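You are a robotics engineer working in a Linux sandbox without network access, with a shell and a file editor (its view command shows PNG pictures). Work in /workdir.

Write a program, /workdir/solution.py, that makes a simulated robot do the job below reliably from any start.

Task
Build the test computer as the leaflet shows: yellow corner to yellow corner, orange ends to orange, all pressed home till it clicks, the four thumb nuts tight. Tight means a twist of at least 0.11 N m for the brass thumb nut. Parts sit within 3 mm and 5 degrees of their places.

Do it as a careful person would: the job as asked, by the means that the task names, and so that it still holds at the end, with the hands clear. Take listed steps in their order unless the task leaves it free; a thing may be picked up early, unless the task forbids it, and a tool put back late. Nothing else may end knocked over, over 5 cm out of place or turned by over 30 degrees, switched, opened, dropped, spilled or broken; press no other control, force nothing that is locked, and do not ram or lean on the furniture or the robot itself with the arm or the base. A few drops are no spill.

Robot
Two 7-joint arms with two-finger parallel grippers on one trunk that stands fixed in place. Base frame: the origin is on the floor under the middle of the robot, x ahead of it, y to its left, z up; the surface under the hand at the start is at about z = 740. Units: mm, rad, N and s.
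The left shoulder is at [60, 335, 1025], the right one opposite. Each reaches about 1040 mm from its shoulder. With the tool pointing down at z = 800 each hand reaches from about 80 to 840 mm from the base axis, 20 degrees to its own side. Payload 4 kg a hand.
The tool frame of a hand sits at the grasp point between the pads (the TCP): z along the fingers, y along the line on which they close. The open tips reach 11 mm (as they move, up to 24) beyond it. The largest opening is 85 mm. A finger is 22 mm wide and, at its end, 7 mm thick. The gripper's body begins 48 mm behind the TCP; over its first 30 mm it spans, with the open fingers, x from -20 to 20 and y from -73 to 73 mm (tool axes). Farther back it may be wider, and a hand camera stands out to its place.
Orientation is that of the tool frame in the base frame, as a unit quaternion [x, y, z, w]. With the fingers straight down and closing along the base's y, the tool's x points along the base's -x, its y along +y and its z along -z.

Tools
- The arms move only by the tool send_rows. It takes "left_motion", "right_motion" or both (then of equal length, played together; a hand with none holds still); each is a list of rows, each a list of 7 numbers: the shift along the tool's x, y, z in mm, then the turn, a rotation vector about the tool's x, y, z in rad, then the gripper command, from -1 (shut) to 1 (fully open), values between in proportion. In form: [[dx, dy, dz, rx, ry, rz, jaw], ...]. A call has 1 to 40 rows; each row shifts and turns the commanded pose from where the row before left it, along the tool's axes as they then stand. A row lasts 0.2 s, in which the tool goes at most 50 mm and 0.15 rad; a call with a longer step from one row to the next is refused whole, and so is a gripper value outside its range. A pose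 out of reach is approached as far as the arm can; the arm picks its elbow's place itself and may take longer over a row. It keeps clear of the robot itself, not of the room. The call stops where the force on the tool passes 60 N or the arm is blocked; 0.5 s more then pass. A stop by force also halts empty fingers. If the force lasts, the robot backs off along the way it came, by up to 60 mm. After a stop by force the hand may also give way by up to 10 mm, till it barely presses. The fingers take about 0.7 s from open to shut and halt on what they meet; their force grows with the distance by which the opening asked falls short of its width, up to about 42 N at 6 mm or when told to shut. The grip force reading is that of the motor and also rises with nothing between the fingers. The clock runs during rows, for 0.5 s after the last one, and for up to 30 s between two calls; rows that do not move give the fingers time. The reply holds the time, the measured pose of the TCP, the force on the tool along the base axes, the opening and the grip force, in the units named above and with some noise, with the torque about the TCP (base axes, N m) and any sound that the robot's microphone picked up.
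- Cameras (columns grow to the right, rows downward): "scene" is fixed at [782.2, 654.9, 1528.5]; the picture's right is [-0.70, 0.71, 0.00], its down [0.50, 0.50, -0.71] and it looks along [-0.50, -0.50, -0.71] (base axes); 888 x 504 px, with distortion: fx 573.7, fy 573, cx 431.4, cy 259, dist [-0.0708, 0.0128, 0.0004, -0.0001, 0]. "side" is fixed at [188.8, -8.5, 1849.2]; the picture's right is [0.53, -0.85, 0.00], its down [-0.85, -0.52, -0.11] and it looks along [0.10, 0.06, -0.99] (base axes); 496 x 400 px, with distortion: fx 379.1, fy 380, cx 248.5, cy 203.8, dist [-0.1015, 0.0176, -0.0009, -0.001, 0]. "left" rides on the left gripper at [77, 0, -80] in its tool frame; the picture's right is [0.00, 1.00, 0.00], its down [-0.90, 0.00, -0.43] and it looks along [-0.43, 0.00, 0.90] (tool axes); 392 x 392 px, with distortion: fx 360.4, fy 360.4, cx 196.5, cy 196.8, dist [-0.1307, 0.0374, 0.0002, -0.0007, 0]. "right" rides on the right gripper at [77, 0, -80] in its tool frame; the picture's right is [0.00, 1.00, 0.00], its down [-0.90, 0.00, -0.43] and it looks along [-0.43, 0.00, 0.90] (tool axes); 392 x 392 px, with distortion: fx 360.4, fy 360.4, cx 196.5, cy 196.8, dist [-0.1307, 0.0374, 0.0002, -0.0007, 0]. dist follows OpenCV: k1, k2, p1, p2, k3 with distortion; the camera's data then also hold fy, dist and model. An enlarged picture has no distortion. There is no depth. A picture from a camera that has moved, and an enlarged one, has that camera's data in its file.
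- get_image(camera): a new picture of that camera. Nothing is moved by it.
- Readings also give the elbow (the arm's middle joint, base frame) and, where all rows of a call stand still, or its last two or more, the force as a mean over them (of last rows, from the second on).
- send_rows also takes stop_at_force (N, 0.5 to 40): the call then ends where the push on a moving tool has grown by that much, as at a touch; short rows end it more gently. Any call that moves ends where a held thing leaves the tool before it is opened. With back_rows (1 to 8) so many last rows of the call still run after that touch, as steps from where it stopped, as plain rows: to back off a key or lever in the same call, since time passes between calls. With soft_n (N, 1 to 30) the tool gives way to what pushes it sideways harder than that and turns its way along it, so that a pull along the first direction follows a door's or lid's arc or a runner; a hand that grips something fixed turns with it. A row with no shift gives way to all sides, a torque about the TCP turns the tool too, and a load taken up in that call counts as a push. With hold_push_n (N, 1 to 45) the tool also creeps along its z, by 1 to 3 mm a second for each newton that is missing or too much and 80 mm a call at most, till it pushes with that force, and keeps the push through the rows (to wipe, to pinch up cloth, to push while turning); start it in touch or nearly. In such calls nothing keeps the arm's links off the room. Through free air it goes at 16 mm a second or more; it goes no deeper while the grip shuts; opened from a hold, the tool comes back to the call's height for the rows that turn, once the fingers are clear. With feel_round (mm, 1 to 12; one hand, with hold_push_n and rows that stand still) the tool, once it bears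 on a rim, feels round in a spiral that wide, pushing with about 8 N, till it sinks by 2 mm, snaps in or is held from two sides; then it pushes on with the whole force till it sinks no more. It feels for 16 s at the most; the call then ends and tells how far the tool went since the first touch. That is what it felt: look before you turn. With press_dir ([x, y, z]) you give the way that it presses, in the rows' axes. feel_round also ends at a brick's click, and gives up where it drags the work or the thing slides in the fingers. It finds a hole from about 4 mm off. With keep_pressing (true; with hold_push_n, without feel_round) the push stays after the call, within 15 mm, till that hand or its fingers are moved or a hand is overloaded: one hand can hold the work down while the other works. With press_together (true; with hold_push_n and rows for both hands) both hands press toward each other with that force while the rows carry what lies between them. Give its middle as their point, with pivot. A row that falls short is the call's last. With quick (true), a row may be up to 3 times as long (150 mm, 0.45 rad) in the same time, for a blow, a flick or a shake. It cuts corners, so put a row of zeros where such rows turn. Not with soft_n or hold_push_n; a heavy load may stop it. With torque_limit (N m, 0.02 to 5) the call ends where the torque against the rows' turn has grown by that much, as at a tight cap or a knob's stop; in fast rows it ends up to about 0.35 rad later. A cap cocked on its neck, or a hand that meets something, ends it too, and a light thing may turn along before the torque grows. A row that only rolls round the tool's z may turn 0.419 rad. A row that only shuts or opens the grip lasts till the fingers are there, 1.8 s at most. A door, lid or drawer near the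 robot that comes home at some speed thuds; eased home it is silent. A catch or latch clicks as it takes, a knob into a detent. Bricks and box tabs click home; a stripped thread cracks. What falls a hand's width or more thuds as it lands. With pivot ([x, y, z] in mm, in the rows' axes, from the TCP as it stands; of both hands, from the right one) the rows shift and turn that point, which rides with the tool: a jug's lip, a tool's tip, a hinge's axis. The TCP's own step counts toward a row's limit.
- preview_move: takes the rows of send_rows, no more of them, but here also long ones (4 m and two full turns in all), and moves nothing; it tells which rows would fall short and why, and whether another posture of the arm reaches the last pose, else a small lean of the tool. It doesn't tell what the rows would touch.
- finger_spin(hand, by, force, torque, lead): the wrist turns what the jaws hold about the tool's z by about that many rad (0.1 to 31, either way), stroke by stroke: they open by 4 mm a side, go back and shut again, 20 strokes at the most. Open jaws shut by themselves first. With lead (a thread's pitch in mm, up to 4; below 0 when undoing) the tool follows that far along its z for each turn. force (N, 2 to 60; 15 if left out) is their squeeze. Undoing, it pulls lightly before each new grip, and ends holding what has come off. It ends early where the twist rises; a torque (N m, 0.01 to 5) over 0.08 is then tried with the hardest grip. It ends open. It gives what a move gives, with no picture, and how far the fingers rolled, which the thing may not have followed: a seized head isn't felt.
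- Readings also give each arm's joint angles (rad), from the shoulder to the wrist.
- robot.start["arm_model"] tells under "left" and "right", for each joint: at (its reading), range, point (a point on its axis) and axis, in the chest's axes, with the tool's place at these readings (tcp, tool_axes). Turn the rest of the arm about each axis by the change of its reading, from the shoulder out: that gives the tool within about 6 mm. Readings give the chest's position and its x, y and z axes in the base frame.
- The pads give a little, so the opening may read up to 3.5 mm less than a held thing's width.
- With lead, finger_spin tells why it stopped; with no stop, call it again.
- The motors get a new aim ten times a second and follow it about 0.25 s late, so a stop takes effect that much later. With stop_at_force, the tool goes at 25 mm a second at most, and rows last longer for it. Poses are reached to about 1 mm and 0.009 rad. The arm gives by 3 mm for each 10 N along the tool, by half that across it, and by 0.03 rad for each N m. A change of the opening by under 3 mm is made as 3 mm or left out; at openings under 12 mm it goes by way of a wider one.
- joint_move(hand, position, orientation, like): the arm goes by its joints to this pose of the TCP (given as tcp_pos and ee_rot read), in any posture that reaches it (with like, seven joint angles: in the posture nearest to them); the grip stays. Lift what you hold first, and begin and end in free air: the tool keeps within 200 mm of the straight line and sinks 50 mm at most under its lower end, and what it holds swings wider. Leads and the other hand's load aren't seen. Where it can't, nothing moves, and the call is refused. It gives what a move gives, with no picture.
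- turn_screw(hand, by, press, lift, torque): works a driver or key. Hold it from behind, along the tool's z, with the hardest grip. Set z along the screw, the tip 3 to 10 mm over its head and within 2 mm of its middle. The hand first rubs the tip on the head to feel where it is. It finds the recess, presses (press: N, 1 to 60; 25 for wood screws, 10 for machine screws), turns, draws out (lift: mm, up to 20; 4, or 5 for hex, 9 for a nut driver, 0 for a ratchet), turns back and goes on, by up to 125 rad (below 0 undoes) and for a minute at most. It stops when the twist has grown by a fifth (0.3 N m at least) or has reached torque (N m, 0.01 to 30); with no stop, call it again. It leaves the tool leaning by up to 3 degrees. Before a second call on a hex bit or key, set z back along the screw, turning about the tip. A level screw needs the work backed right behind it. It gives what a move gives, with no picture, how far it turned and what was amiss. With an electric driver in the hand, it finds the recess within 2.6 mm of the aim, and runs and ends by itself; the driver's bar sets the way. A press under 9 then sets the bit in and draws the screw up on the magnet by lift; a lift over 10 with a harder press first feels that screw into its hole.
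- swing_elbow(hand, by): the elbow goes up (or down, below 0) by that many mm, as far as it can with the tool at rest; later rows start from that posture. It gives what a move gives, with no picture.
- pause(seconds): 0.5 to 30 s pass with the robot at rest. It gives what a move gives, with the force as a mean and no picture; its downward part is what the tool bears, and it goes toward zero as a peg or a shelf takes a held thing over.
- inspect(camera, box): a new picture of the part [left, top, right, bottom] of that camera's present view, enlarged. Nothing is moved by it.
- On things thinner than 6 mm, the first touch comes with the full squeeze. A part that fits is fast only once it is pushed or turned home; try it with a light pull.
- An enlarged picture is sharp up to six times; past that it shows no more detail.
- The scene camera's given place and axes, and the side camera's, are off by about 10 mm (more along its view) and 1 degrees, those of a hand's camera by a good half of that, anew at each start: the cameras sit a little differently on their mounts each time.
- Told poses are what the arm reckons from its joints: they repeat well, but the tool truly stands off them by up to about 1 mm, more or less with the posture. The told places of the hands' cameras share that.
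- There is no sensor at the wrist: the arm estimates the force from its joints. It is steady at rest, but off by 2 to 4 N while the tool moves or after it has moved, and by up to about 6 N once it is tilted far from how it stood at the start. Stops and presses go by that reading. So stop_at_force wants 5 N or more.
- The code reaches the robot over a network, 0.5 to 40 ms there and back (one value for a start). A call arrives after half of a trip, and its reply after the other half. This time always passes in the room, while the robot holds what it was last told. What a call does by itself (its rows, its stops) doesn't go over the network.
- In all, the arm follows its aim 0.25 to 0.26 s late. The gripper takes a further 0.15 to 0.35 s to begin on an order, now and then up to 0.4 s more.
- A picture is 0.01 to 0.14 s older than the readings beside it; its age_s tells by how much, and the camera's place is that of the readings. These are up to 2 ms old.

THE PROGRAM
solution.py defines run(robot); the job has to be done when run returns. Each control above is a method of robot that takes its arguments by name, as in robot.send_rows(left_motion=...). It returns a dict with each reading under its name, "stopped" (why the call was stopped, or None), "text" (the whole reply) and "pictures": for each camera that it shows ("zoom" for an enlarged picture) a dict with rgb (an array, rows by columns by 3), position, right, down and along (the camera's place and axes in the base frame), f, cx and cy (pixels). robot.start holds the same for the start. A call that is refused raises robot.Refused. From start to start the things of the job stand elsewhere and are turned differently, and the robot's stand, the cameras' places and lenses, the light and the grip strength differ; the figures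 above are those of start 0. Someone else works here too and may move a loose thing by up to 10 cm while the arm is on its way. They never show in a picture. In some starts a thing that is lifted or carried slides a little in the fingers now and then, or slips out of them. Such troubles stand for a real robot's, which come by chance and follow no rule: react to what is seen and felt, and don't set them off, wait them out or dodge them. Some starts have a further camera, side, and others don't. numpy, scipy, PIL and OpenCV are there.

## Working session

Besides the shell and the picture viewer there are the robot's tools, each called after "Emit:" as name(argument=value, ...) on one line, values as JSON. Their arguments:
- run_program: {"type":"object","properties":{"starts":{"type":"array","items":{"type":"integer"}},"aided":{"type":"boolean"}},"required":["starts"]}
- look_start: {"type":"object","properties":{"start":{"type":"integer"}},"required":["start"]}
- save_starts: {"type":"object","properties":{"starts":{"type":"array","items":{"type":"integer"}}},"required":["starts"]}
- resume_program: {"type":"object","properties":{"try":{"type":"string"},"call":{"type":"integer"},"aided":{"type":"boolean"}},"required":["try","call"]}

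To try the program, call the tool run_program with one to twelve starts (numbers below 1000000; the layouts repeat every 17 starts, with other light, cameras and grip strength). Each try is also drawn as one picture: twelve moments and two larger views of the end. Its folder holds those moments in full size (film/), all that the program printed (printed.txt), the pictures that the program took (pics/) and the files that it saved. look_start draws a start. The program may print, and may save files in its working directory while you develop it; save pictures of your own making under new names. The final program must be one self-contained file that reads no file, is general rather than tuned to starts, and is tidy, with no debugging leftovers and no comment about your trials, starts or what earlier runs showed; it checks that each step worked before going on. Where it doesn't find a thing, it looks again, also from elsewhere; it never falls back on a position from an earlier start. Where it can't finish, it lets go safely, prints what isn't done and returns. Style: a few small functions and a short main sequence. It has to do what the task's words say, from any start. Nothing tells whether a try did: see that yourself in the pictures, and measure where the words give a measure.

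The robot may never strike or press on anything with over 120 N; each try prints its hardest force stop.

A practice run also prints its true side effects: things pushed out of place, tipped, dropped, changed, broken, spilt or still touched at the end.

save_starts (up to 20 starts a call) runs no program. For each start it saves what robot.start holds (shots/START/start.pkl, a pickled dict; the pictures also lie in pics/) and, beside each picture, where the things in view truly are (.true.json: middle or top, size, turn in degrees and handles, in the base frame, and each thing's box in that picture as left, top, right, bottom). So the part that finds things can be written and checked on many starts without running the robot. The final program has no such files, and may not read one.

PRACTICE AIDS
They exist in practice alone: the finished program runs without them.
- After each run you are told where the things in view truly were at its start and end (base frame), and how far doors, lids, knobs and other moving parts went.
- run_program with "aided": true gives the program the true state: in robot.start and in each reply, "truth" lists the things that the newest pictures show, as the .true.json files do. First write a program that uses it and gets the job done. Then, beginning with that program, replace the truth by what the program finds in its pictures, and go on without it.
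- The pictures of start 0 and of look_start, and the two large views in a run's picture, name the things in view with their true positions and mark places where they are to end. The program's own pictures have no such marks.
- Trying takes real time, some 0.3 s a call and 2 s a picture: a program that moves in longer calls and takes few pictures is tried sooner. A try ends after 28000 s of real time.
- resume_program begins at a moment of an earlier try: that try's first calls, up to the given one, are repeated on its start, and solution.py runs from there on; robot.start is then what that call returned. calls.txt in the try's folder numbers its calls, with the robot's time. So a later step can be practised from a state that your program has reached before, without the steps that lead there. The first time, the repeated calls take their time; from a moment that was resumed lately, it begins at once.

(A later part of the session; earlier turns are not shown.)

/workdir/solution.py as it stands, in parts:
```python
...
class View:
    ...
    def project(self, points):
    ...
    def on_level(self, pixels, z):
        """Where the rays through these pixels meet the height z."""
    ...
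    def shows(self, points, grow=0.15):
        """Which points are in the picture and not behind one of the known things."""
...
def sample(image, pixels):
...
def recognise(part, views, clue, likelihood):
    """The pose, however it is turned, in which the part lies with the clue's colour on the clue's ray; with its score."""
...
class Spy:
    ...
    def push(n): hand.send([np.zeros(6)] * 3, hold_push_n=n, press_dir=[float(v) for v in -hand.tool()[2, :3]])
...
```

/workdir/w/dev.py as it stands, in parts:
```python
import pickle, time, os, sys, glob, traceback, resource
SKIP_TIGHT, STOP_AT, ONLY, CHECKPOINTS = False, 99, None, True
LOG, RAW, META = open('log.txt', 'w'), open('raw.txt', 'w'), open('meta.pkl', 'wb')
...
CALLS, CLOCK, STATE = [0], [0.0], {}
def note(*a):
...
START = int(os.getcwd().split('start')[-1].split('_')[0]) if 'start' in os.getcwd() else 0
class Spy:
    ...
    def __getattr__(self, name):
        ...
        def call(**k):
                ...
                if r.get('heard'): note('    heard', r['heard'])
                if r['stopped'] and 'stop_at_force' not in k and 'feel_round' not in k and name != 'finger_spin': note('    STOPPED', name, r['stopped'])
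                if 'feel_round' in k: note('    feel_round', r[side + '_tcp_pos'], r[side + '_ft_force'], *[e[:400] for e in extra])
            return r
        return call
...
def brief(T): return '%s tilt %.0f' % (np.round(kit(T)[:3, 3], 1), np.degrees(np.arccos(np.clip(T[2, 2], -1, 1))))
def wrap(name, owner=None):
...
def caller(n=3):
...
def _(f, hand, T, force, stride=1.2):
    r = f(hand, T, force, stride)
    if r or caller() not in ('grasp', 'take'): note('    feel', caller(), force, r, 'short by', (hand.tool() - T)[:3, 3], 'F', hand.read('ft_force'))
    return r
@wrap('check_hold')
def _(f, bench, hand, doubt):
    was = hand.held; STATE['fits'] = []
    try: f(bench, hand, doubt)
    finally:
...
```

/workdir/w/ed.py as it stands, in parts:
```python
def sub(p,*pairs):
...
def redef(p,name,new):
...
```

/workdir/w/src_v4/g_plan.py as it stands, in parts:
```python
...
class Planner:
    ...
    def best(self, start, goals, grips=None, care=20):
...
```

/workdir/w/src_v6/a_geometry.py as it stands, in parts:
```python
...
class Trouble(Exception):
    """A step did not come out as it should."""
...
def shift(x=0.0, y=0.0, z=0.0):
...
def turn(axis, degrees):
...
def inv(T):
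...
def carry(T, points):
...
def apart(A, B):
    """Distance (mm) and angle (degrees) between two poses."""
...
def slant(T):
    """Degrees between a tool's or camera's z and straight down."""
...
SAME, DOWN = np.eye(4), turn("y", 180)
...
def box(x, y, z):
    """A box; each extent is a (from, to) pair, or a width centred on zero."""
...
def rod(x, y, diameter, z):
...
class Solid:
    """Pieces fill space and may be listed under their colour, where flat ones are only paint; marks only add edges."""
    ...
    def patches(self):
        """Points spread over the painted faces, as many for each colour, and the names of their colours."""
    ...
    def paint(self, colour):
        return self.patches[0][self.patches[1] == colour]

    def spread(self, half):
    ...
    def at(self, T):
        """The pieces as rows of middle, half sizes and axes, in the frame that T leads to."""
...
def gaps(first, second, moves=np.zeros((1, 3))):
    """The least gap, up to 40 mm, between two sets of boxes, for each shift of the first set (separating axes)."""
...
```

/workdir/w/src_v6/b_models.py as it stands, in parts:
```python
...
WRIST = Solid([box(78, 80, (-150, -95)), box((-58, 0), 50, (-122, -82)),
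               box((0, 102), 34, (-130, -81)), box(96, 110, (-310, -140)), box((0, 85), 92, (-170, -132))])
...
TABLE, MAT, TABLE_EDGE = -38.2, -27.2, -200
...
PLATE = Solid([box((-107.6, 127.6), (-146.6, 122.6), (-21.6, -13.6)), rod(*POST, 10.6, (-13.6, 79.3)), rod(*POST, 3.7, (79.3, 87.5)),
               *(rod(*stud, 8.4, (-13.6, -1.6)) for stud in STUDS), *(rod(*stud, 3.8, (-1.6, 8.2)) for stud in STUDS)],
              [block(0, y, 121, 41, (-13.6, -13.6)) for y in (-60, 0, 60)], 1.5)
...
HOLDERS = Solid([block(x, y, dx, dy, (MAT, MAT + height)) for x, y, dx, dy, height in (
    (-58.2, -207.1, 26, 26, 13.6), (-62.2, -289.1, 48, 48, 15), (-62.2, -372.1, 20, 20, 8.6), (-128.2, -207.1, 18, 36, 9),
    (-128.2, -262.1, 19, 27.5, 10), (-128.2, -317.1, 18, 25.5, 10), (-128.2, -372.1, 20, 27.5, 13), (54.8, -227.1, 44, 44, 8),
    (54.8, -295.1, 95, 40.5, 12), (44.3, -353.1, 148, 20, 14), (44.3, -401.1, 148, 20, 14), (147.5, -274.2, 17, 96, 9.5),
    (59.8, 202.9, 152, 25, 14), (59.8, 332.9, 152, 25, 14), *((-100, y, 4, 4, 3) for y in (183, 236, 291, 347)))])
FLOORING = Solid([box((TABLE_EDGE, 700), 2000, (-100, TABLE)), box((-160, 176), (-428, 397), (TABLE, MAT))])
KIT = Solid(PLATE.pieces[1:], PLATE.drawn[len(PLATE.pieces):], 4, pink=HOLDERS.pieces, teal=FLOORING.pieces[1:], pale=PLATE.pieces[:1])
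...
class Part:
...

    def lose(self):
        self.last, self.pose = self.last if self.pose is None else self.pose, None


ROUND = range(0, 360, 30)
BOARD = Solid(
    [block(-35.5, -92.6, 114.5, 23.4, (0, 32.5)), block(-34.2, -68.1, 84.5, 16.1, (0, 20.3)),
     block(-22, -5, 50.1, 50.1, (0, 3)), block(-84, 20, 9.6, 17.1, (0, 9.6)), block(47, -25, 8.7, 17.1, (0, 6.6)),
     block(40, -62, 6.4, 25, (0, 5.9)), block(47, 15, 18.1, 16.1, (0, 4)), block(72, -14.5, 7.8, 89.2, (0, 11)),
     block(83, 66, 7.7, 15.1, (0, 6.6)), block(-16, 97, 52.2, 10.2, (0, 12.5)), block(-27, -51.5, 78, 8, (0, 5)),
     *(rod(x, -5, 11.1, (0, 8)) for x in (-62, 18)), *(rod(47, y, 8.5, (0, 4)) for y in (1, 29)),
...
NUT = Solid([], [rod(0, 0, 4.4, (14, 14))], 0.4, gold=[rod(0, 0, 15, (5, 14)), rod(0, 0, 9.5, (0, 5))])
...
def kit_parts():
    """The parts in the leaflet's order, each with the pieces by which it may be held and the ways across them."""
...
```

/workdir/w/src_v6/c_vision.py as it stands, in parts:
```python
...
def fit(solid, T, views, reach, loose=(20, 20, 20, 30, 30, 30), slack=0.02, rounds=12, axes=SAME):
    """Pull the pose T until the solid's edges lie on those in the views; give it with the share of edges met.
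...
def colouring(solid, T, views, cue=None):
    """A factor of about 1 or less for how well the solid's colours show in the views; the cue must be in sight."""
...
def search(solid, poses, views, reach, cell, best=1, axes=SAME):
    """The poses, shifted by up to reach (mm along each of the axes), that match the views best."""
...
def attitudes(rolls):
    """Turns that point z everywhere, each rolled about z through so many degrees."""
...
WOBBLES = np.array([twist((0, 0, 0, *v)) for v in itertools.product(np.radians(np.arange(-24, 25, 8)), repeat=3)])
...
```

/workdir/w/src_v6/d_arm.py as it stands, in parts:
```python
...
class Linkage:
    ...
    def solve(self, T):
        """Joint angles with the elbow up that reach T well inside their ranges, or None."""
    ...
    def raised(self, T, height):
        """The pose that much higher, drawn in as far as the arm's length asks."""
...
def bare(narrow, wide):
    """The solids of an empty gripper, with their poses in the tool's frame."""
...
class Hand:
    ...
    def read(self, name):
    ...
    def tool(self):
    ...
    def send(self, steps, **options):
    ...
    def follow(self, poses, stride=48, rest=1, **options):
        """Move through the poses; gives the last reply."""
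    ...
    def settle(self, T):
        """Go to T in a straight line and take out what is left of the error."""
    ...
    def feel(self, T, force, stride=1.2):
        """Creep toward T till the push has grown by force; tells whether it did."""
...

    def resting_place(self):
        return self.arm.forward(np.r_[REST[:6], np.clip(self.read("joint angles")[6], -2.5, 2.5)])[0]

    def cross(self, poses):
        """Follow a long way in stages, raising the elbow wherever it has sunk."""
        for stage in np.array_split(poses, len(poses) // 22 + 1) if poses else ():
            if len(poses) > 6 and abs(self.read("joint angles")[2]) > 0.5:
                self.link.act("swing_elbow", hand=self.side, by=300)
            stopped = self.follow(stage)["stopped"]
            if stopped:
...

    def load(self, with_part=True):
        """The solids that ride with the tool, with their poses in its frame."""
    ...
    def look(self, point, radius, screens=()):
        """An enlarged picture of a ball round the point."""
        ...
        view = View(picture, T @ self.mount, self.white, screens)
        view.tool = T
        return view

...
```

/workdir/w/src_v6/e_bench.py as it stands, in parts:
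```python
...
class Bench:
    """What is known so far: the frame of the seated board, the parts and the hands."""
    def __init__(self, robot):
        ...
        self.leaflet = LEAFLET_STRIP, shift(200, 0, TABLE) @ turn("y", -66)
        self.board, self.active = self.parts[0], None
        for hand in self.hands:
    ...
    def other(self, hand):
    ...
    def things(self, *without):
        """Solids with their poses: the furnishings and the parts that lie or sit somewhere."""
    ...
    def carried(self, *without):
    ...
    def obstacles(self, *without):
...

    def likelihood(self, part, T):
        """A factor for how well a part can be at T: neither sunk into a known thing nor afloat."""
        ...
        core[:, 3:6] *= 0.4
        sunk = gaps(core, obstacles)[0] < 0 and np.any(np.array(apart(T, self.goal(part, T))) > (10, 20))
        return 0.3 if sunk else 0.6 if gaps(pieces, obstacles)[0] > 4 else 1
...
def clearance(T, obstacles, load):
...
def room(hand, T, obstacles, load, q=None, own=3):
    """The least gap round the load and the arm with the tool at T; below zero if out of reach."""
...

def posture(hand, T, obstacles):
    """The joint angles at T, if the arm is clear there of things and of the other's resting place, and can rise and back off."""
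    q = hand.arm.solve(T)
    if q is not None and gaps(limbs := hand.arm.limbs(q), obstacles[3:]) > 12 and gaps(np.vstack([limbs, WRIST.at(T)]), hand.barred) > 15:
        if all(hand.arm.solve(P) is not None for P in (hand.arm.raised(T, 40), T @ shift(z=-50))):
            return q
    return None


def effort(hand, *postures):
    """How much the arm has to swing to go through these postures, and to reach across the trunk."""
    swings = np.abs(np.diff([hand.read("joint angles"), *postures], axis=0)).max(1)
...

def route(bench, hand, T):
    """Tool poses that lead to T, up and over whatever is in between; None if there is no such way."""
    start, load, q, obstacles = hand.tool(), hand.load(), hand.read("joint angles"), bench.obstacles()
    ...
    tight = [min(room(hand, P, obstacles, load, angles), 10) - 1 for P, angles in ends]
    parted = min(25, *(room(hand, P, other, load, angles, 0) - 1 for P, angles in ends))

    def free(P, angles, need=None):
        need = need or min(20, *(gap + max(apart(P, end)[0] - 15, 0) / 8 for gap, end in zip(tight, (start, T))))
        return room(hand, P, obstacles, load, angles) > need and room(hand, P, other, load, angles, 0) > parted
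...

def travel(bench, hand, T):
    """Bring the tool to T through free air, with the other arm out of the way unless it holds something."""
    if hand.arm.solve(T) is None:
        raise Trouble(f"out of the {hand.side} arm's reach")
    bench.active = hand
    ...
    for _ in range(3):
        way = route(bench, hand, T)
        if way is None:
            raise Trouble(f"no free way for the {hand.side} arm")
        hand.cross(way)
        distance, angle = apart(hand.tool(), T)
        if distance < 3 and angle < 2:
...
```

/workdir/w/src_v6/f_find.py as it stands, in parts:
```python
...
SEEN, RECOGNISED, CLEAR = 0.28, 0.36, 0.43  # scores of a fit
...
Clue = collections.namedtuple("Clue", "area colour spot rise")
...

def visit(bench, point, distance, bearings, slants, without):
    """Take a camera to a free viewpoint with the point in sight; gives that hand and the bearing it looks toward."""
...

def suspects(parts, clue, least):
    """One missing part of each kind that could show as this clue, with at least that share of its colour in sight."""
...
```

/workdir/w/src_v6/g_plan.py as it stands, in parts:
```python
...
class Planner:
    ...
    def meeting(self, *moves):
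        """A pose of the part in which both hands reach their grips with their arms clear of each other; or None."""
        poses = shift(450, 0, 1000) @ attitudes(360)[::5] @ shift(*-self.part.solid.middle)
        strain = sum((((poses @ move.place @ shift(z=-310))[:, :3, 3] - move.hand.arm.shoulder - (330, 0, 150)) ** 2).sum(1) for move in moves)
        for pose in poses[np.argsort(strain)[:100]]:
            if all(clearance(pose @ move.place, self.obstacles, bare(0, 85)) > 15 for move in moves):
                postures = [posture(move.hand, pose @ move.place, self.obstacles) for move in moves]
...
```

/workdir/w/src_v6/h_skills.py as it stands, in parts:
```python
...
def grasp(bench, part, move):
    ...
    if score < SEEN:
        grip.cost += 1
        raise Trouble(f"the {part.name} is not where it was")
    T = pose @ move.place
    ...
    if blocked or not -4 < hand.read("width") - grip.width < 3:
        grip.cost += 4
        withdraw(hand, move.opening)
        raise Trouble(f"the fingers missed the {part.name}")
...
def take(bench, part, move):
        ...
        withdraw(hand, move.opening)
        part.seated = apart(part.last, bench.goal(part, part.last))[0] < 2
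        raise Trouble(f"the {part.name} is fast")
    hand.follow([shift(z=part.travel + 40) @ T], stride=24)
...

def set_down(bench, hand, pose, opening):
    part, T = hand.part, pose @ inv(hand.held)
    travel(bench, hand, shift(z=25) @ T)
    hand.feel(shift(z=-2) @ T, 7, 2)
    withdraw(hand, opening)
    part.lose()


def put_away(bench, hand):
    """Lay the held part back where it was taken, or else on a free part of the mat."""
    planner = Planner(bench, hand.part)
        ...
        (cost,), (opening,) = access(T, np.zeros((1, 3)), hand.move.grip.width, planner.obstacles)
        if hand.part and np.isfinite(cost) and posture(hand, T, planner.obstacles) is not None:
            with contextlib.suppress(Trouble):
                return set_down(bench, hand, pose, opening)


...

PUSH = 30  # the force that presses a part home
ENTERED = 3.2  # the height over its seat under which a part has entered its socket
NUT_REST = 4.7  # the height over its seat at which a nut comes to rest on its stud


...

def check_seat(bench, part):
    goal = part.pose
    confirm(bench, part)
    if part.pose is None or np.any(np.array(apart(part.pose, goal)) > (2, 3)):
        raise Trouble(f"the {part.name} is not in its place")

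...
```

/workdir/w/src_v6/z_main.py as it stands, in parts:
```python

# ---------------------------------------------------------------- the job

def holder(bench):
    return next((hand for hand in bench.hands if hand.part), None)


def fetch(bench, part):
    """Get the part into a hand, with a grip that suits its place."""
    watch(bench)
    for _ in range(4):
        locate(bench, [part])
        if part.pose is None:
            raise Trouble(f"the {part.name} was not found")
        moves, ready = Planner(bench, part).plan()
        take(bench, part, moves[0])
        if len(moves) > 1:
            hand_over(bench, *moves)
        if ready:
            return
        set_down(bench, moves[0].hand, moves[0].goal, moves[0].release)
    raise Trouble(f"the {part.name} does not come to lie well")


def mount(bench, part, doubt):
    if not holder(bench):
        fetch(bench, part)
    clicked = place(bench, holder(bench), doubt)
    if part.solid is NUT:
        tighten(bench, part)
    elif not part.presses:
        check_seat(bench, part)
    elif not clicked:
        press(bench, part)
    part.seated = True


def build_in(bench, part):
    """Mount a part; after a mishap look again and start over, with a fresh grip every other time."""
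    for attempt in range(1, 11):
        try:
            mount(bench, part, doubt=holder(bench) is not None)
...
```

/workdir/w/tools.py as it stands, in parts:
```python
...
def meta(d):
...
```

```bash
cd /workdir; cat > w/t30.py <<'EOF'
exec(open('/workdir/w/off.py').read())
import multiprocessing
cv2.setNumThreads(1)
HULL = Solid([rod(0, y, 3.4, (0, 4)) for y in (-14, 14)], [], 0.8, blue=[box(26, 36, (4, 18))])
def recognise2(part, views, clue, likelihood):
    def unlike(T, others, degrees):
        return all(apart(T, other @ turn("z", angle))[1] > degrees for other in others for angle in part.turns)
    solid, fits, tried, turns = part.solid, [], [], attitudes(360 // len(part.turns))
    cell, anchor = solid.radius / 9, solid.paint(clue.colour).mean(0)
    heights = -((solid.corners - anchor) @ turns[:, 2, :3].T).min(0)
    poses = np.array([shift(*clue.spot + clue.rise * height) @ R for R, height in zip(turns, heights)]) @ shift(*-anchor)
    for reach, step, distinct in [(6 + 4 * cell, cell, 22)] + [(3 * cell, cell / 2, 7)] * 6:
        guesses = []
        for T in search(HULL, poses, views, (reach, reach, min(reach, 12 + step)), step, 60):
            if len(guesses) < 8 and unlike(T, guesses, distinct):
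                guesses.append(T)
        for T in guesses:
            T = fit(HULL, T, views, 1.5 * step, slack=0.6)[0]
            T, score = fit(solid, T, views, 0.8, slack=0.6)
            fits.append((T, score * colouring(solid, T, views, clue.colour) * likelihood(part, T)))
        fits.sort(key=lambda found: -found[1])
        fresh = [T for T, _ in fits if unlike(T, tried, 14)]
        if not fresh or tried and not 0.2 < fits[0][1] < 0.6:
            break
        tried.append(fresh[0])
        poses = fresh[0] @ shift(*solid.middle) @ WOBBLES @ shift(*-solid.middle)
    return fits[0]
def job(a):
    d,m,V=a; views=[getview(d,V,c) for c in m['views']]; part=kit_parts()[6]; clue=Clue(*m['clue']); t=time.process_time()
    T,sc=recognise2(part,views,clue,lambda p,T:1)
    tl=lambda T:np.degrees(np.arccos(T[2,2]))
    print(d[-11:],m['label'][:5],'old %.2f tilt %.0f'%(m['score'],tl(m['T'])),carry(m['T'],part.solid.middle).round(1),'new %.2f tilt %.0f'%(sc,tl(T)),carry(T,part.solid.middle).round(1),'%.0fs'%(time.process_time()-t),flush=True)
if __name__=='__main__':
    jobs=[]
    for d in sorted(glob.glob('/workdir/runs/02[4-7]*')):
        V,D=meta(d); ms=[m for m in D if 'recognise_HEAT' in m.get('label','') and m['clue'][0]>500 and len(m['clue'])==4]
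        jobs+=[(d,m,{c:V[c] for c in m['views']}) for m in ms[:8]]
    with multiprocessing.Pool(2) as p: p.map(job,jobs,1)
EOF
OMP_NUM_THREADS=1 python3 w/t30.py
```

```text
024_start17 139_r old 0.71 tilt 15 [ 289.8 -301.3  758.1] new 0.75 tilt 15 [ 289.7 -301.3  757.9] 2s
024_start19 130_r old 0.69 tilt 16 [ 338.6 -381.8  761.6] new 0.73 tilt 16 [ 338.5 -381.8  761.5] 3s
024_start20 126_r old 0.77 tilt 32 [ 338.4 -307.5  755.2] new 0.82 tilt 32 [ 338.4 -307.5  755.1] 2s
024_start21 131_r old 0.69 tilt 21 [ 306.1 -406.   760.9] new 0.75 tilt 21 [ 306.1 -406.1  760.8] 3s
024_start22 127_r old 0.76 tilt 32 [ 265.2 -472.8  752.6] new 0.82 tilt 32 [ 265.2 -472.8  752.6] 2s
025_start27 395_r old 0.78 tilt 0 [436.8  35.  788.6] new 0.81 tilt 0 [436.7  35.  788.5] 3s
024_start24 117_r old 0.66 tilt 0 [ 304.8 -356.1  759.8] new 0.49 tilt 62 [ 303.5 -356.   763.6] 7s
026_start26 124_r old 0.76 tilt 24 [ 383.5 -659.9  754.4] new 0.76 tilt 24 [ 383.5 -659.9  754.4] 2s
026_start28 120_r old 0.73 tilt 0 [ 267.4 -290.1  760.5] new 0.73 tilt 0 [ 267.4 -290.1  760.5] 2s
026_start29 121_r old 0.76 tilt 25 [ 461.1 -764.   754.2] new 0.75 tilt 25 [ 461.1 -764.   754.2] 3s
026_start32 136_r old 0.16 tilt 41 [ 323.2 -456.4  756.2] new 0.63 tilt 39 [ 323.4 -456.8  756.5] 3s
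026_start32 241_r old 0.21 tilt 19 [ 324.6 -459.6  756.9] new 0.67 tilt 39 [ 323.5 -456.7  756.7] 3s
026_start32 277_r old 0.23 tilt 39 [ 323.3 -457.1  756.5] new 0.76 tilt 39 [ 323.3 -457.1  756.5] 3s
026_start32 537_r old 0.25 tilt 37 [ 324.7 -459.4  758. ] new 0.73 tilt 38 [ 323.4 -456.8  756.4] 4s
026_start32 585_r old 0.33 tilt 25 [ 321.2 -460.1  758.7] new 0.74 tilt 38 [ 323.4 -456.9  756.4] 4s
026_start32 632_r old 0.40 tilt 47 [ 322.2 -460.3  760.6] new 0.79 tilt 38 [ 323.4 -457.1  756.3] 3s
026_start32 653_r old 0.33 tilt 120 [ 325.  -457.5  755.3] new 0.72 tilt 38 [ 323.4 -456.7  756.3] 3s
026_start32 701_r old 0.18 tilt 38 [ 323.5 -456.4  755.9] new 0.67 tilt 38 [ 323.5 -456.8  756.3] 3s
026_start38 133_r old 0.81 tilt 21 [ 307.5 -406.2  760.5] new 0.81 tilt 21 [ 307.5 -406.2  760.5] 4s
026_start67 116_r old 0.74 tilt 31 [ 226.5 -379.7  751.1] new 0.72 tilt 31 [ 226.6 -379.7  751.1] 3s
027_start37 122_r old 0.30 tilt 25 [ 335.5 -309.3  754.9] new 0.68 tilt 33 [ 338.  -307.2  755.1] 3s
027_start34 136_r old 0.64 tilt 15 [ 289.8 -300.6  756.4] new 0.75 tilt 15 [ 289.9 -301.3  757.5] 4s
027_start37 228_r old 0.21 tilt 32 [ 338.2 -307.9  754.8] new 0.70 tilt 32 [ 338.2 -307.8  754.8] 3s
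027_start37 266_r old 0.27 tilt 32 [ 339.5 -308.2  756.2] new 0.75 tilt 33 [ 338.1 -307.4  754.9] 3s
```

```bash
cd /workdir; cat > w/t31.py <<'EOF'
exec(open('/workdir/w/off.py').read())
d=rundir('026_start32');V,D=meta(d)
F=[m for m in D if 'stock' in m][0]['frame']
ims=[]
for lab,ar,br in (('632_recog',(-130,-30),(-460,-380)),('1226_recog',(-130,-30),(-460,-380))):
    m=[m for m in D if m.get('label','').startswith(lab)][0]
    for c in m['views']:
        ims.append(ortho([getview(d,V,c)],F@shift(z=MAT),ar,br,0.25,10,1.6))
mont(ims,3)
EOF
python3 w/t31.py
```

```text
(no output)
```

View /workdir/w/a.png

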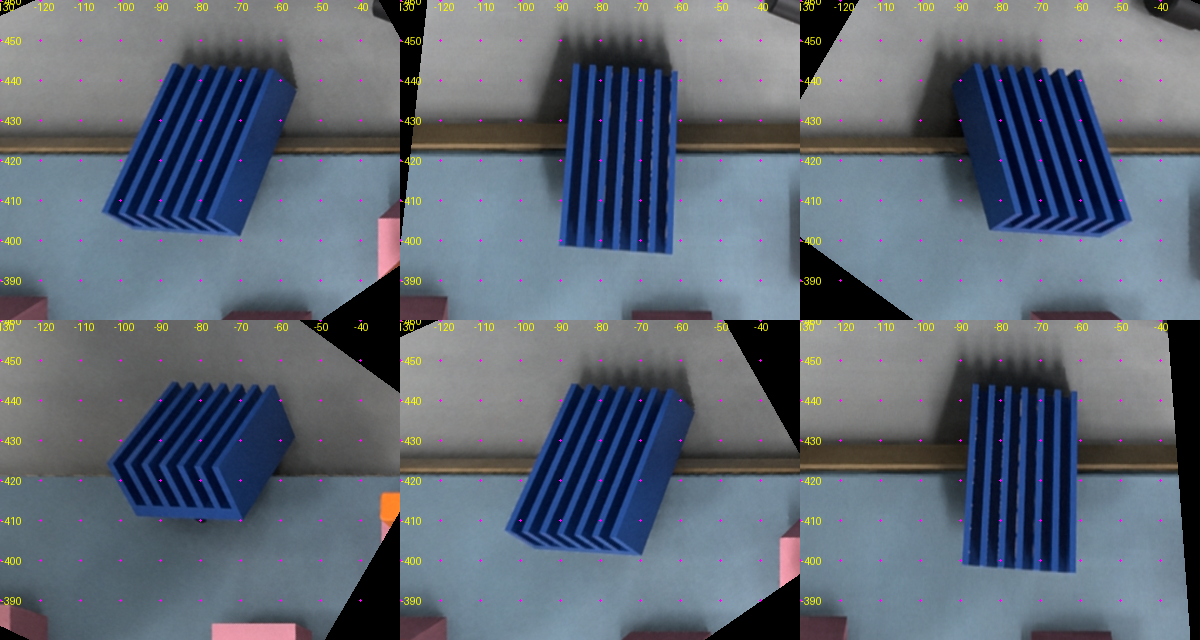

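```bash
cd /workdir; cat > w/t31.py <<'EOF'
exec(open('/workdir/w/off.py').read())
ims=[]
for run in ('026_start32','026_start29'):
  d=rundir(run);V,D=meta(d)
  F=[m for m in D if 'stock' in m][0]['frame']
  for x,y in ((-160,-421),(176,-421),(-160,397),(176,397)):
    P=carry(F,(x,y,MAT)); best=None
    for c,m in V.items():
        if c>900: continue
        r=carry(inv(m['pose']),P)
        if r[2]<=0: continue
        u=(carry(inv(m['pose']),P)-carry(inv(m['pose']),m['point']))
        s=np.linalg.norm(P-m['point'])/m['radius']
        if best is None or s<best[0]: best=(s,c)
    print(best)
    ims.append(ortho([getview(d,V,best[1])],F@shift(z=MAT),(x-40,x+40),(y-40,y+40),0.25,10,1.4))
mont(ims,4)
EOF
python3 w/t31.py
```

```text
(np.float64(0.42094021475962173), 644)
(np.float64(0.509828402504215), 229)
(np.float64(0.41800119617053705), 195)
(np.float64(0.4063557554655771), 218)
(np.float64(0.5005579957163219), 125)
(np.float64(0.5098284025042151), 463)
(np.float64(0.41800119617053766), 177)
(np.float64(0.4063557554655777), 193)
```

View /workdir/w/a.png

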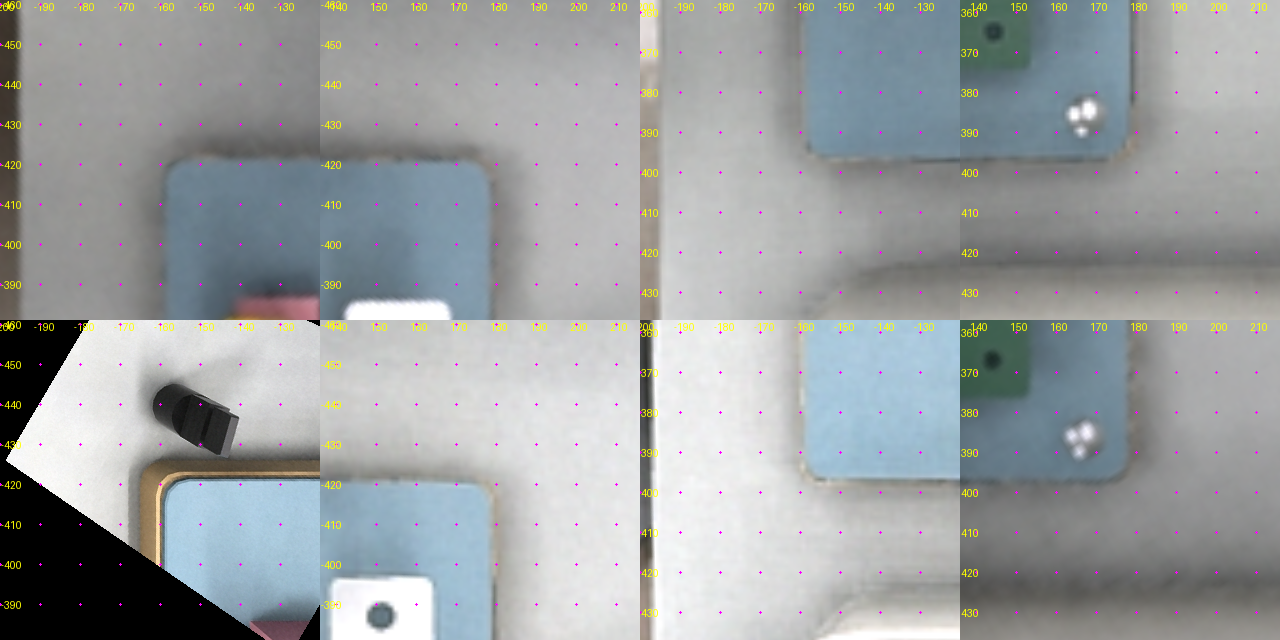

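```bash
cd /workdir; cat > w/e1.py <<'EOF'
exec(open('/workdir/w/ed.py').read())
sub('b_models.py',("box((-160, 176), (-428, 397), (TABLE, MAT))","box((-159.5, 178.5), (-422, 396.5), (TABLE, MAT))"))
sub('b_models.py',('''    def lose(self):
''','''    def tire_of(self, used):
        """Make the grips from that side less liked, so that further attempts come to differ."""
        for grip in self.grips:
            grip.cost += 1.2 * (grip.pose[:3, 2] @ used.pose[:3, 2] > 0.96)

    def lose(self):
'''))
sub('a_geometry.py',('''        return self.patches[0][self.patches[1] == colour]
''','''        """Points on the faces of that colour, or with no colour the corners."""
        return self.patches[0][self.patches[1] == colour] if colour else self.corners
'''))
sub('d_arm.py',('''    def resting_place(self):''','''    def push(self, force):
        """Bear straight down with that force."""
        self.send([np.zeros(6)] * 3, hold_push_n=force, press_dir=(-self.tool()[2, :3]).tolist())

    def resting_place(self):'''),
 ("def cross(self, poses):","def cross(self, poses, stride):"),
 ("len(poses) // 22 + 1) if poses else ():","len(poses) // 22 + 1):"),
 ('self.follow(stage)["stopped"]','self.follow(stage, stride)["stopped"]'),
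 ("        view.tool = T\n","        view.hand, view.tool = self, T\n"))
sub('e_bench.py',("self.board, self.active = self.parts[0], None","self.board, self.active, self.before = self.parts[0], None, None"),
 ("gaps(core, obstacles)[0] < 0 and","gaps(core, obstacles)[0] < -0.5 and"))
redef('e_bench.py','posture','''def posture(hand, T, obstacles):
    """The joint angles at T, if there, backed off and raised the arm is clear of things and of the other's resting place."""
    for P in (T @ shift(z=-50), hand.arm.raised(T, 40), T):
        q = hand.arm.solve(P)
        if q is None or q[0] > 1.25:
            return None
        limbs = hand.arm.limbs(q)
        if gaps(limbs, obstacles[3:]) < 12 or gaps(np.vstack([limbs, WRIST.at(P)]), hand.barred) < 20:
            return None
    return q
''')
sub('e_bench.py',('''def route(bench, hand, T):
    """Tool poses that lead to T, up and over whatever is in between; None if there is no such way."""''','''def route(bench, hand, T, margin):
    """Tool poses that lead to T, by that margin over whatever is in between; None if there is no such way."""'''),
 ("parted = min(25, *(","parted = min(margin, *("),("need = need or min(20, *(","need = need or min(margin, *("))
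redef('e_bench.py','park','''def pass_to(bench, hand, T):
    """Take the tool toward T, slowly if the only way is narrow; tells whether there was a way."""
    for margin, stride in ((20, 48), (6, 15)):
        if way := route(bench, hand, T, margin):
            hand.cross(way, stride)
            return True
    return False


def park(bench, hand):
    if apart(hand.tool(), hand.resting_place())[0] > 20:
        pass_to(bench, hand, hand.resting_place())
''')
sub('e_bench.py',('''        way = route(bench, hand, T)
        if way is None:
            raise Trouble(f"no free way for the {hand.side} arm")
        hand.cross(way)
''','''        if not pass_to(bench, hand, T):
            raise Trouble(f"no free way for the {hand.side} arm")
'''))
sub('f_find.py',('''def visit(bench''','''def take_post(bench, hand, T):
    """Bring an empty hand to rest at T, with its fingers wide open."""
    travel(bench, hand, T)
    hand.opening = 85
    hand.follow([], rest=1 + 4 * (hand.read("width") < 80))


def visit(bench'''),('''                travel(bench, hand, T)
                hand.opening = 85
                hand.follow([], rest=1 + 4 * (hand.read("width") < 80))
                return''','''                take_post(bench, hand, T)
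                return'''))
redef('f_find.py','clues','''def blobs(view, mask, level, colour):
    """The connected patches of a mask as clues at that height, save for specks and thin lines."""
    eye = view.pose[:3, 3]
    scale = view.f * np.cos(np.radians(slant(view.pose))) / (eye[2] - level)
    mask = cv2.morphologyEx(mask.astype(np.uint8), cv2.MORPH_OPEN, np.ones((int(2.5 * scale) + 1,) * 2, np.uint8))
    _, _, stats, centres = cv2.connectedComponentsWithStats(mask)
    return [Clue(area, colour, spot, (eye - spot) / (eye - spot)[2]) for area, spot in zip(stats[1:, 4] / scale ** 2, view.on_level(centres[1:], level))]


def stains(bench, view, own, parts):
    """Patches of the parts' colours on the mat and the table that no known thing accounts for."""
    view.screens = [(solid, T) for solid, T in bench.things() + own if solid not in (WRIST, FLOORING, HOLDERS)]
    floor, found = bench.frame[2, 3] + TABLE + 5, []
    for colour in {colour for part in parts for colour in part.solid.painted} - {"pale"}:
        mask = view.mask(colour) & (view.mask("grey") | (colour != "black"))
        rows, columns = np.nonzero(mask)
        spots = view.on_level(np.c_[columns, rows], floor)
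        mask[rows, columns] = view.shows(spots, 4) & (carry(inv(bench.frame), spots)[:, 0] > TABLE_EDGE + 1)
        found += blobs(view, mask, floor, colour)
    return found


def remember_board(bench):
    """Keep a view from above of the test frame, to tell later what has come to lie on it."""
    seated = [part for part in bench.parts if part.seated]
    bench.before = next(iter(survey(bench, carry(bench.frame, PLATE.pieces[0, :3]), 165, 1, PLATE, *seated, slants=(4, 15))), None)


def changes(bench):
    """Patches on the test frame that look other than in the remembered view."""
    before, level, kernel = bench.before, bench.frame[2, 3], np.ones((3, 3), np.uint8)
    take_post(bench, before.hand, before.tool)
    view = before.hand.look(carry(bench.frame, PLATE.pieces[0, :3]), 165)
    spots = view.on_level(np.dstack(np.meshgrid(*map(np.arange, view.size))), level + 4)
    new, old = np.sqrt(view.smooth + 4), np.sqrt(sample(before.smooth, before.project(spots)) + 4)
    mask = np.maximum(new - cv2.dilate(old, kernel), cv2.erode(old, kernel) - new).max(2) > 0.6
    mask &= np.all(np.abs(carry(inv(bench.frame), spots) - PLATE.pieces[0, :3])[..., :2] < PLATE.pieces[0, 3:5] + 8, axis=2)
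    return blobs(view, cv2.morphologyEx(mask.astype(np.uint8), cv2.MORPH_CLOSE, kernel, iterations=3), level, None)
''')
redef('f_find.py','suspects','''def missing(parts):
    return [part for part in parts if part.pose is None]


def suspects(parts, clue, least):
    """One missing part of each kind that could show as this clue, with at least that share of it in sight."""
    return list({part.solid: part for part in reversed(missing(parts)) if clue.colour in (None, *part.solid.painted)
                 and least < clue.area / np.sort(np.ptp(part.solid.paint(clue.colour), axis=0))[1:].prod() < 3}.values())
''')
redef('f_find.py','examine','''def examine(bench, parts, clue, least=RECOGNISED):
    radius = max(part.solid.radius for part in parts)
    views = survey(bench, clue.spot + clue.rise * radius / 2, 12 + 1.6 * radius, 3)
    if len(views) > 1:
        T, score, part = max(((*recognise(part, views, clue, bench.likelihood), part) for part in parts), key=lambda found: found[1])
        if score > (SEEN if part.large else least):
            part.pose = T
''')
redef('f_find.py','locate','''def comb(bench, parts, least, **sides):
    """Look over the bench for the missing parts, beginning where they last were."""
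    places, tried, place = [carry(bench.frame, station) for station in STATIONS], [], None
    hints = [np.r_[carry(part.last, part.solid.middle)[:2], places[0][2]] for part in missing(parts) if part.last is not None]
    while (hints or places) and missing(parts):
        place = hints.pop() if hints else places.pop(np.argmin([np.linalg.norm(other - (other if place is None else place)) for other in places]))
        for view in survey(bench, place, 200, 1, BOARD, PLATE, HOLDERS, **sides):
            own = bench.carried()
            while fresh := [clue for clue in stains(bench, view, own, parts) if suspects(parts, clue, least)
                            and all(np.linalg.norm(clue.spot - other.spot) > 12 for other in tried)]:
                tried.append(min(fresh, key=lambda clue: np.linalg.norm(clue.spot - place) / clue.area))
                examine(bench, suspects(parts, tried[-1], least), tried[-1])


def locate(bench, parts):
    """Search for the missing parts: where they were left, on the test frame, then all over the bench from several sides."""
    for part in missing(parts):
        if part.last is not None and bench.likelihood(part, part.last) == 1:
            corners = carry(part.last, part.solid.corners)
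            examine(bench, [part], Clue(0, None, np.r_[corners.mean(0)[:2], corners[:, 2].min()], np.eye(3)[2]))
    for clue in sorted(changes(bench), key=lambda clue: -clue.area)[:3] if bench.before and missing(parts) else ():
        if suspects(parts, clue, 0.1):
            examine(bench, suspects(parts, clue, 0.1), clue, SEEN)
    for least, slants, bearings in ((0.25, (8, 20, 32), ROUND), (0.15, (30, 20, 40), ROUND[:6]), (0.1, (30, 20, 40), ROUND[6:])):
        comb(bench, parts, least, slants=slants, bearings=bearings)
''')
sub('g_plan.py',('''        poses = shift(450, 0, 1000) @ attitudes(360)[::5] @ shift(*-self.part.solid.middle)
        strain = sum((((poses @ move.place @ shift(z=-310))[:, :3, 3] - move.hand.arm.shoulder - (330, 0, 150)) ** 2).sum(1) for move in moves)
        for pose in poses[np.argsort(strain)[:100]]:
''','''        poses = shift(self.bench.frame[0, 3] + 30, 0, 880) @ attitudes(360)[::5] @ shift(*-self.part.solid.middle)
        strain = sum((((poses @ move.place @ shift(z=-310))[:, :3, 3] - move.hand.arm.shoulder - (330, 0, 150)) ** 2).sum(1) for move in moves)
        for pose in (shift(z=rise) @ poses[k] for rise in (0, 110) for k in np.argsort(strain)[:80]):
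'''))
sub('h_skills.py',('''        grip.cost += 1
''',''),('''        grip.cost += 4
''',''),
 ("        part.seated = apart(part.last, bench.goal(part, part.last))[0] < 2\n","        part.seated = bool(part.presses) and bench.in_place(part, part.last)\n"),
 ('''    """Lay the held part back where it was taken, or else on a free part of the mat."""''','''    """Lay the held part back where it was taken, else on a free part of the mat, else on whatever is under it."""'''),
 ('''                return set_down(bench, hand, pose, opening)
''','''                set_down(bench, hand, pose, opening)
        if not hand.part:
            return
    with contextlib.suppress(Trouble):
        hand.feel(shift(z=-300) @ hand.tool(), 7, 4)
        withdraw(hand, hand.move.release)
'''),("        if hand.part and np.isfinite(cost) and","        if np.isfinite(cost) and"),
 ('''PUSH = 30  # the force that presses a part home
ENTERED = 3.2  # the height over its seat under which a part has entered its socket
NUT_REST = 4.7  # the height over its seat at which a nut comes to rest on its stud
''','''TRIAL, PUSH = 19, 30  # the forces that show whether a part gives way, and that press it home
SPOTS = 1.6 * np.array([(0, 0), (1, 0), (0, -1), (-1, 0), (0, 1), (1, -1), (-1, -1), (-1, 1), (1, 1)])
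'''))
sub('b_models.py',('''ROUND = range(0, 360, 30)
''','''ROUND = range(0, 360, 30)
NUT_REST = 4.7  # the height over its seat at which a nut comes to rest on its stud
'''))
sub('e_bench.py',('''    def likelihood(self''','''    def in_place(self, part, T):
        """Whether a part at T sits in its place, though it may not be fast yet."""
        offset = inv(self.goal(part, T)) @ T
        yaw, tilt = apart(SAME, offset)[1] * (part.solid is not NUT), 180 - slant(offset)
        return np.linalg.norm(offset[:2, 3]) < 2.5 and offset[2, 3] < 2.5 + NUT_REST * (part.solid is NUT) and max(yaw, tilt) < 4

    def likelihood(self'''))
redef('h_skills.py','place','''def insert(hand, T):
    """Lower the held part toward T, and push it home if it gives way; tells whether it went in, else lifts it off again."""
    def height():
        return hand.tool()[2, 3] - T[2, 3]

    part, clicks = hand.part, hand.link.clicks
    hand.settle(shift(z=part.travel + 2.5) @ T)
    hand.feel(shift(z=-8) @ T, 7)
    left = height()
    if part.presses:
        hand.push(TRIAL)
        if hand.link.clicks == clicks and height() < max(left - 0.8, part.travel - 1.5):
            hand.push(PUSH)
        left = height()
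        hand.push(5)
    if (part.presses and hand.link.clicks > clicks) or abs(left) < 2.2:
        return True
    hand.follow([shift(z=part.travel + 4 - height()) @ hand.tool()], stride=8)
    return False


def place(bench, hand):
    """Bring the held part into its place, trying the spots round the aim, and let go of it."""
    part = hand.part
    for doubt in (False, True):
        goal = aim(bench, hand, doubt)
        T = goal @ inv(hand.held)
        if room(hand, T, bench.obstacles(), hand.load(False)) < -1.5:
            raise Trouble(f"the {part.name} has slid too far in the fingers")
        travel(bench, hand, shift(z=part.travel + 14) @ T)
        if any(insert(hand, shift(*spot) @ T) for spot in SPOTS):
            withdraw(hand, hand.move.release)
            part.pose = goal
            return
        hand.follow([shift(z=part.travel + 18) @ T], stride=8)
    raise Trouble(f"the {part.name} does not go into its place")
''')
redef('h_skills.py','check_seat','''def check_seat(bench, part):
    confirm(bench, part)
    if part.pose is None or not bench.in_place(part, part.pose):
        raise Trouble(f"the {part.name} is not in its place")
''')
open('/workdir/w/src/z_main.py','w').write('''

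# ---------------------------------------------------------------- the job

def fetch(bench, part):
    """Get the part into a hand, with a grip that suits its place; gives that hand."""
    for _ in range(4):
        locate(bench, [part])
        if part.pose is None:
            raise Trouble(f"the {part.name} was not found")
        moves, ready = Planner(bench, part).plan()
        part.tire_of(moves[0].grip)
        take(bench, part, moves[0])
        if len(moves) > 1:
            hand_over(bench, *moves)
        if ready:
            return moves[-1].hand
        set_down(bench, moves[0].hand, moves[0].goal, moves[0].release)
    raise Trouble(f"the {part.name} does not come to lie well")


def mount(bench, part, anew):
    """Bring the part to its place, if it is not there or is to be taken anew, and make it fast."""
    watch(bench)
    locate(bench, [part])
    clicks = bench.link.clicks
    if anew or part.pose is None or not bench.in_place(part, part.pose):
        hand = fetch(bench, part)
        clicks = bench.link.clicks
        place(bench, hand)
    if part.solid is NUT:
        tighten(bench, part)
    elif not part.presses:
        check_seat(bench, part)
    elif bench.link.clicks == clicks:
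        press(bench, part)
    part.seated = True


def build_in(bench, part):
    """Mount a part; after a mishap lay it down, look again and start over."""
    remember_board(bench)
    for attempt in range(1, 11):
        try:
            mount(bench, part, anew=attempt % 2)
        except Trouble as trouble:
            print(f"Attempt {attempt}: {trouble}.")
        if part.seated:
            return
        for hand in bench.hands:
            if hand.part:
                put_away(bench, hand)
        part.lose()
    raise Trouble(f"the {part.name} could not be mounted")


def run(robot):
    bench = Bench(robot)
    try:
        for hand in bench.hands:
            calibrate(hand)
        find_kit(bench)
        find_leaflet(bench)
        take_stock(bench)
        for part in bench.parts:
            build_in(bench, part)
        print("The computer is built.")
    except Trouble as trouble:
        print(f"Stopped: {trouble}. Not mounted: {', '.join(part.name for part in bench.parts if not part.seated)}.")
    for hand in bench.hands:
        with contextlib.suppress(Trouble):
            park(bench, hand)
''')
sub('z_main.py',('''        locate(bench, [part])
        if part.pose is None:
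            raise Trouble(f"the {part.name} was not found")
        moves''','''        moves'''),('''        set_down(bench, moves[0].hand, moves[0].goal, moves[0].release)
''','''        set_down(bench, moves[0].hand, moves[0].goal, moves[0].release)
        find(bench, part)
'''),('''    locate(bench, [part])
    clicks''','''    find(bench, part)
    clicks'''),("if anew or part.pose is None or not","if anew or not"),
('''def fetch(bench''','''def find(bench, part):
    locate(bench, [part])
    if part.pose is None:
        raise Trouble(f"the {part.name} was not found")


def fetch(bench'''))
EOF
python3 w/e1.py && w/build.sh final && python3 -c "import solution" && python3 -m pyflakes solution.py 2>&1 | head
```

```text
python3.13: No module named pyflakes
```

```bash
cd /workdir; cat > w/e2.py <<'EOF'
exec(open('/workdir/w/ed.py').read())
sub('h_skills.py',("shift(z=part.travel + 4 - height()) @ hand.tool()","shift(z=max(part.travel - height(), 0) + 4) @ hand.tool()"))
sub('/workdir/w/dev.py',('''def _(f, bench, hand, doubt):
    r = f(bench, hand, doubt); note('  placed, clicked', r); return r
''','''def _(f, bench, hand):
    part = hand.part
    if part.name in DROPS and not hasattr(part, 'dropped'):
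        part.dropped = True; dev_drop(bench, hand)
    c = bench.link.clicks; f(bench, hand); note('  placed, clicks', bench.link.clicks - c)
def dev_drop(bench, hand):
    rng, part = np.random.default_rng(START * 100 + bench.parts.index(hand.part)), hand.part
    goal = bench.goal(part, hand.move.goal)
    for _ in range(20):
        xy, a = rng.uniform((-70, -70), (70, 80)), rng.uniform(0, 6.28)
        d = np.array([np.cos(a), np.sin(a), 0]) * 25
        for z in range(30, 200, 10):
            T = shift(*(carry(bench.frame, (*xy, z)) - goal[:3, 3])) @ goal @ inv(hand.held)
            if min(clearance(shift(*d * k) @ T, bench.obstacles(), hand.load() + bare(0, 85)) for k in (-2, 0, 2)) > 22: break
        if posture(hand, T, bench.obstacles()) is not None: break
    travel(bench, hand, shift(*-2 * d) @ T); hand.follow([])
    step = list(map(float, d @ hand.tool()[:3, :3])) + [0, 0, 0]
    part.last, hand.part, hand.opening = T @ hand.held, None, min(hand.move.grip.width + 25, 85)
    hand.send([step] * 4)
    note('  DEV DROP', part.name, brief(part.last))
    raise Trouble('dev drop')
@wrap('insert')
def _(f, hand, T):
    STATE['ins'], STATE['T'] = [], T
    r = f(hand, T); note('    insert', r, *STATE.pop('ins')); return r
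@wrap('push', Hand)
def _(f, hand, force):
    c = hand.link.clicks; f(hand, force)
    if 'ins' in STATE: STATE['ins'].append('%d:%s F%.0f%s' % (force, np.round((hand.tool() - STATE['T'])[:3, 3], 1), hand.read('ft_force')[2], '*' * (hand.link.clicks - c)))
@wrap('changes')
def _(f, bench):
    r = f(bench); note('  changes', bench.before.call, STATE['view'].call, [(round(c.area), *np.round(carry(inv(bench.frame), c.spot)[:2]).tolist()) for c in r]); return r
@wrap('route')
def _(f, bench, hand, T, margin):
    r = f(bench, hand, T, margin)
    if margin < 20: note('  narrow route', hand.side, bool(r), sys._getframe(4).f_code.co_name, sys._getframe(5).f_code.co_name)
    if time.time() - BEGUN > WALL * 60: note('WALL LIMIT'); print('WALL LIMIT'); raise SystemExit
    return r
@wrap('put_away')
def _(f, bench, hand):
    note('  put_away', hand.part.name); f(bench, hand)
'''),("SKIP_TIGHT, STOP_AT, ONLY, CHECKPOINTS = False, 99, None, True","SKIP_TIGHT, STOP_AT, ONLY, CHECKPOINTS, DROPS, WALL, BEGUN = False, 99, None, True, (), 100, time.time()"),
("    if r or caller() not in ('grasp', 'take'): note(","    if 'ins' in STATE: STATE['ins'].append('feel:%s' % np.round((hand.tool() - STATE['T'])[:3, 3], 1))\n    elif r or caller() not in ('grasp', 'take'): note("),
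("if r['stopped'] and 'stop_at_force' not in k and 'feel_round' not in k and name != 'finger_spin'","if name == 'finger_spin': note('    spin', r['stopped'], *[e[:300] for e in extra])\n                if r['stopped'] and 'stop_at_force' not in k and name != 'finger_spin'"),
("                if 'feel_round' in k: note('    feel_round', r[side + '_tcp_pos'], r[side + '_ft_force'], *[e[:400] for e in extra])\n",""))
EOF
python3 w/e2.py; w/build.sh && cat w/t18.py; sed -n 1,200p w/src/h_skills.py | sed -n '60,100p'
```

```text
exec(open('/workdir/w/pl.py').read())
for s in eval(sys.argv[1]):
    b=setup(s)
    print('==',s)
    for k,p in enumerate(b.parts):
        if len(sys.argv)>2 and k not in eval(sys.argv[2]):
            p.pose=b.goals(p)[0]; p.seated=True; continue
        t0=time.time(); out=''
        try:
            for _ in range(3):
                moves,ready=Planner(b,p).plan()
                out+='[tilt %.0f sl%.0f %s]'%(np.degrees(np.arccos(np.clip(p.pose[2,2],-1,1))),slant(p.pose@moves[0].place),' > '.join(map(sm,moves)))
                p.pose=moves[-1].goal
                if ready: break
        except Trouble as e: out+=' TROUBLE %s'%e
        print('  %2d %-9s %.0fs'%(k,p.name[:9],time.time()-t0),out,flush=True)
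        p.pose=b.goals(p)[0]; p.seated=True
    check_hold(bench, giver, True)
    part.pose = giver.tool() @ giver.held
    try:
        grasp(bench, part, second)
        withdraw(giver, first.release)
    finally:
        part.pose = None


def set_down(bench, hand, pose, opening):
    part, T = hand.part, pose @ inv(hand.held)
    travel(bench, hand, shift(z=25) @ T)
    hand.feel(shift(z=-2) @ T, 7, 2)
    withdraw(hand, opening)
    part.lose()


def put_away(bench, hand):
    """Lay the held part back where it was taken, else on a free part of the mat, else on whatever is under it."""
    planner = Planner(bench, hand.part)
    for pose in itertools.chain([shift(z=1) @ hand.part.last], planner.rests(hand.part.last)):
        T = pose @ inv(hand.held)
        (cost,), (opening,) = access(T, np.zeros((1, 3)), hand.move.grip.width, planner.obstacles)
        if np.isfinite(cost) and posture(hand, T, planner.obstacles) is not None:
            with contextlib.suppress(Trouble):
                set_down(bench, hand, pose, opening)
        if not hand.part:
            return
    with contextlib.suppress(Trouble):
        hand.feel(shift(z=-300) @ hand.tool(), 7, 4)
        withdraw(hand, hand.move.release)


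def check_hold(bench, hand, doubt):
    """Measure how the part sits in the fingers; where that is in doubt, with the other camera as well."""
    part, tool, roll = hand.part, hand.tool(), 10 if hand.move.grip.rolls else 0.7
    solid, was = part.solid, tool @ hand.held
    T, score = refit(bench, hand, solid, was, (2, 0.15, 0.05, roll, 2, roll), 2, [part], tool @ SIGHT_PLACE)
    distance, angle = apart(was @ shift(*solid.middle), T @ shift(*solid.middle))
    if doubt or score < SEEN or distance > 1.5 or angle > 3 + roll:
        point, radius, pinch = carry(was, solid.middle), solid.radius + 15, tool @ shift(z=tip_reach(hand.move.grip.width) - 5)
```

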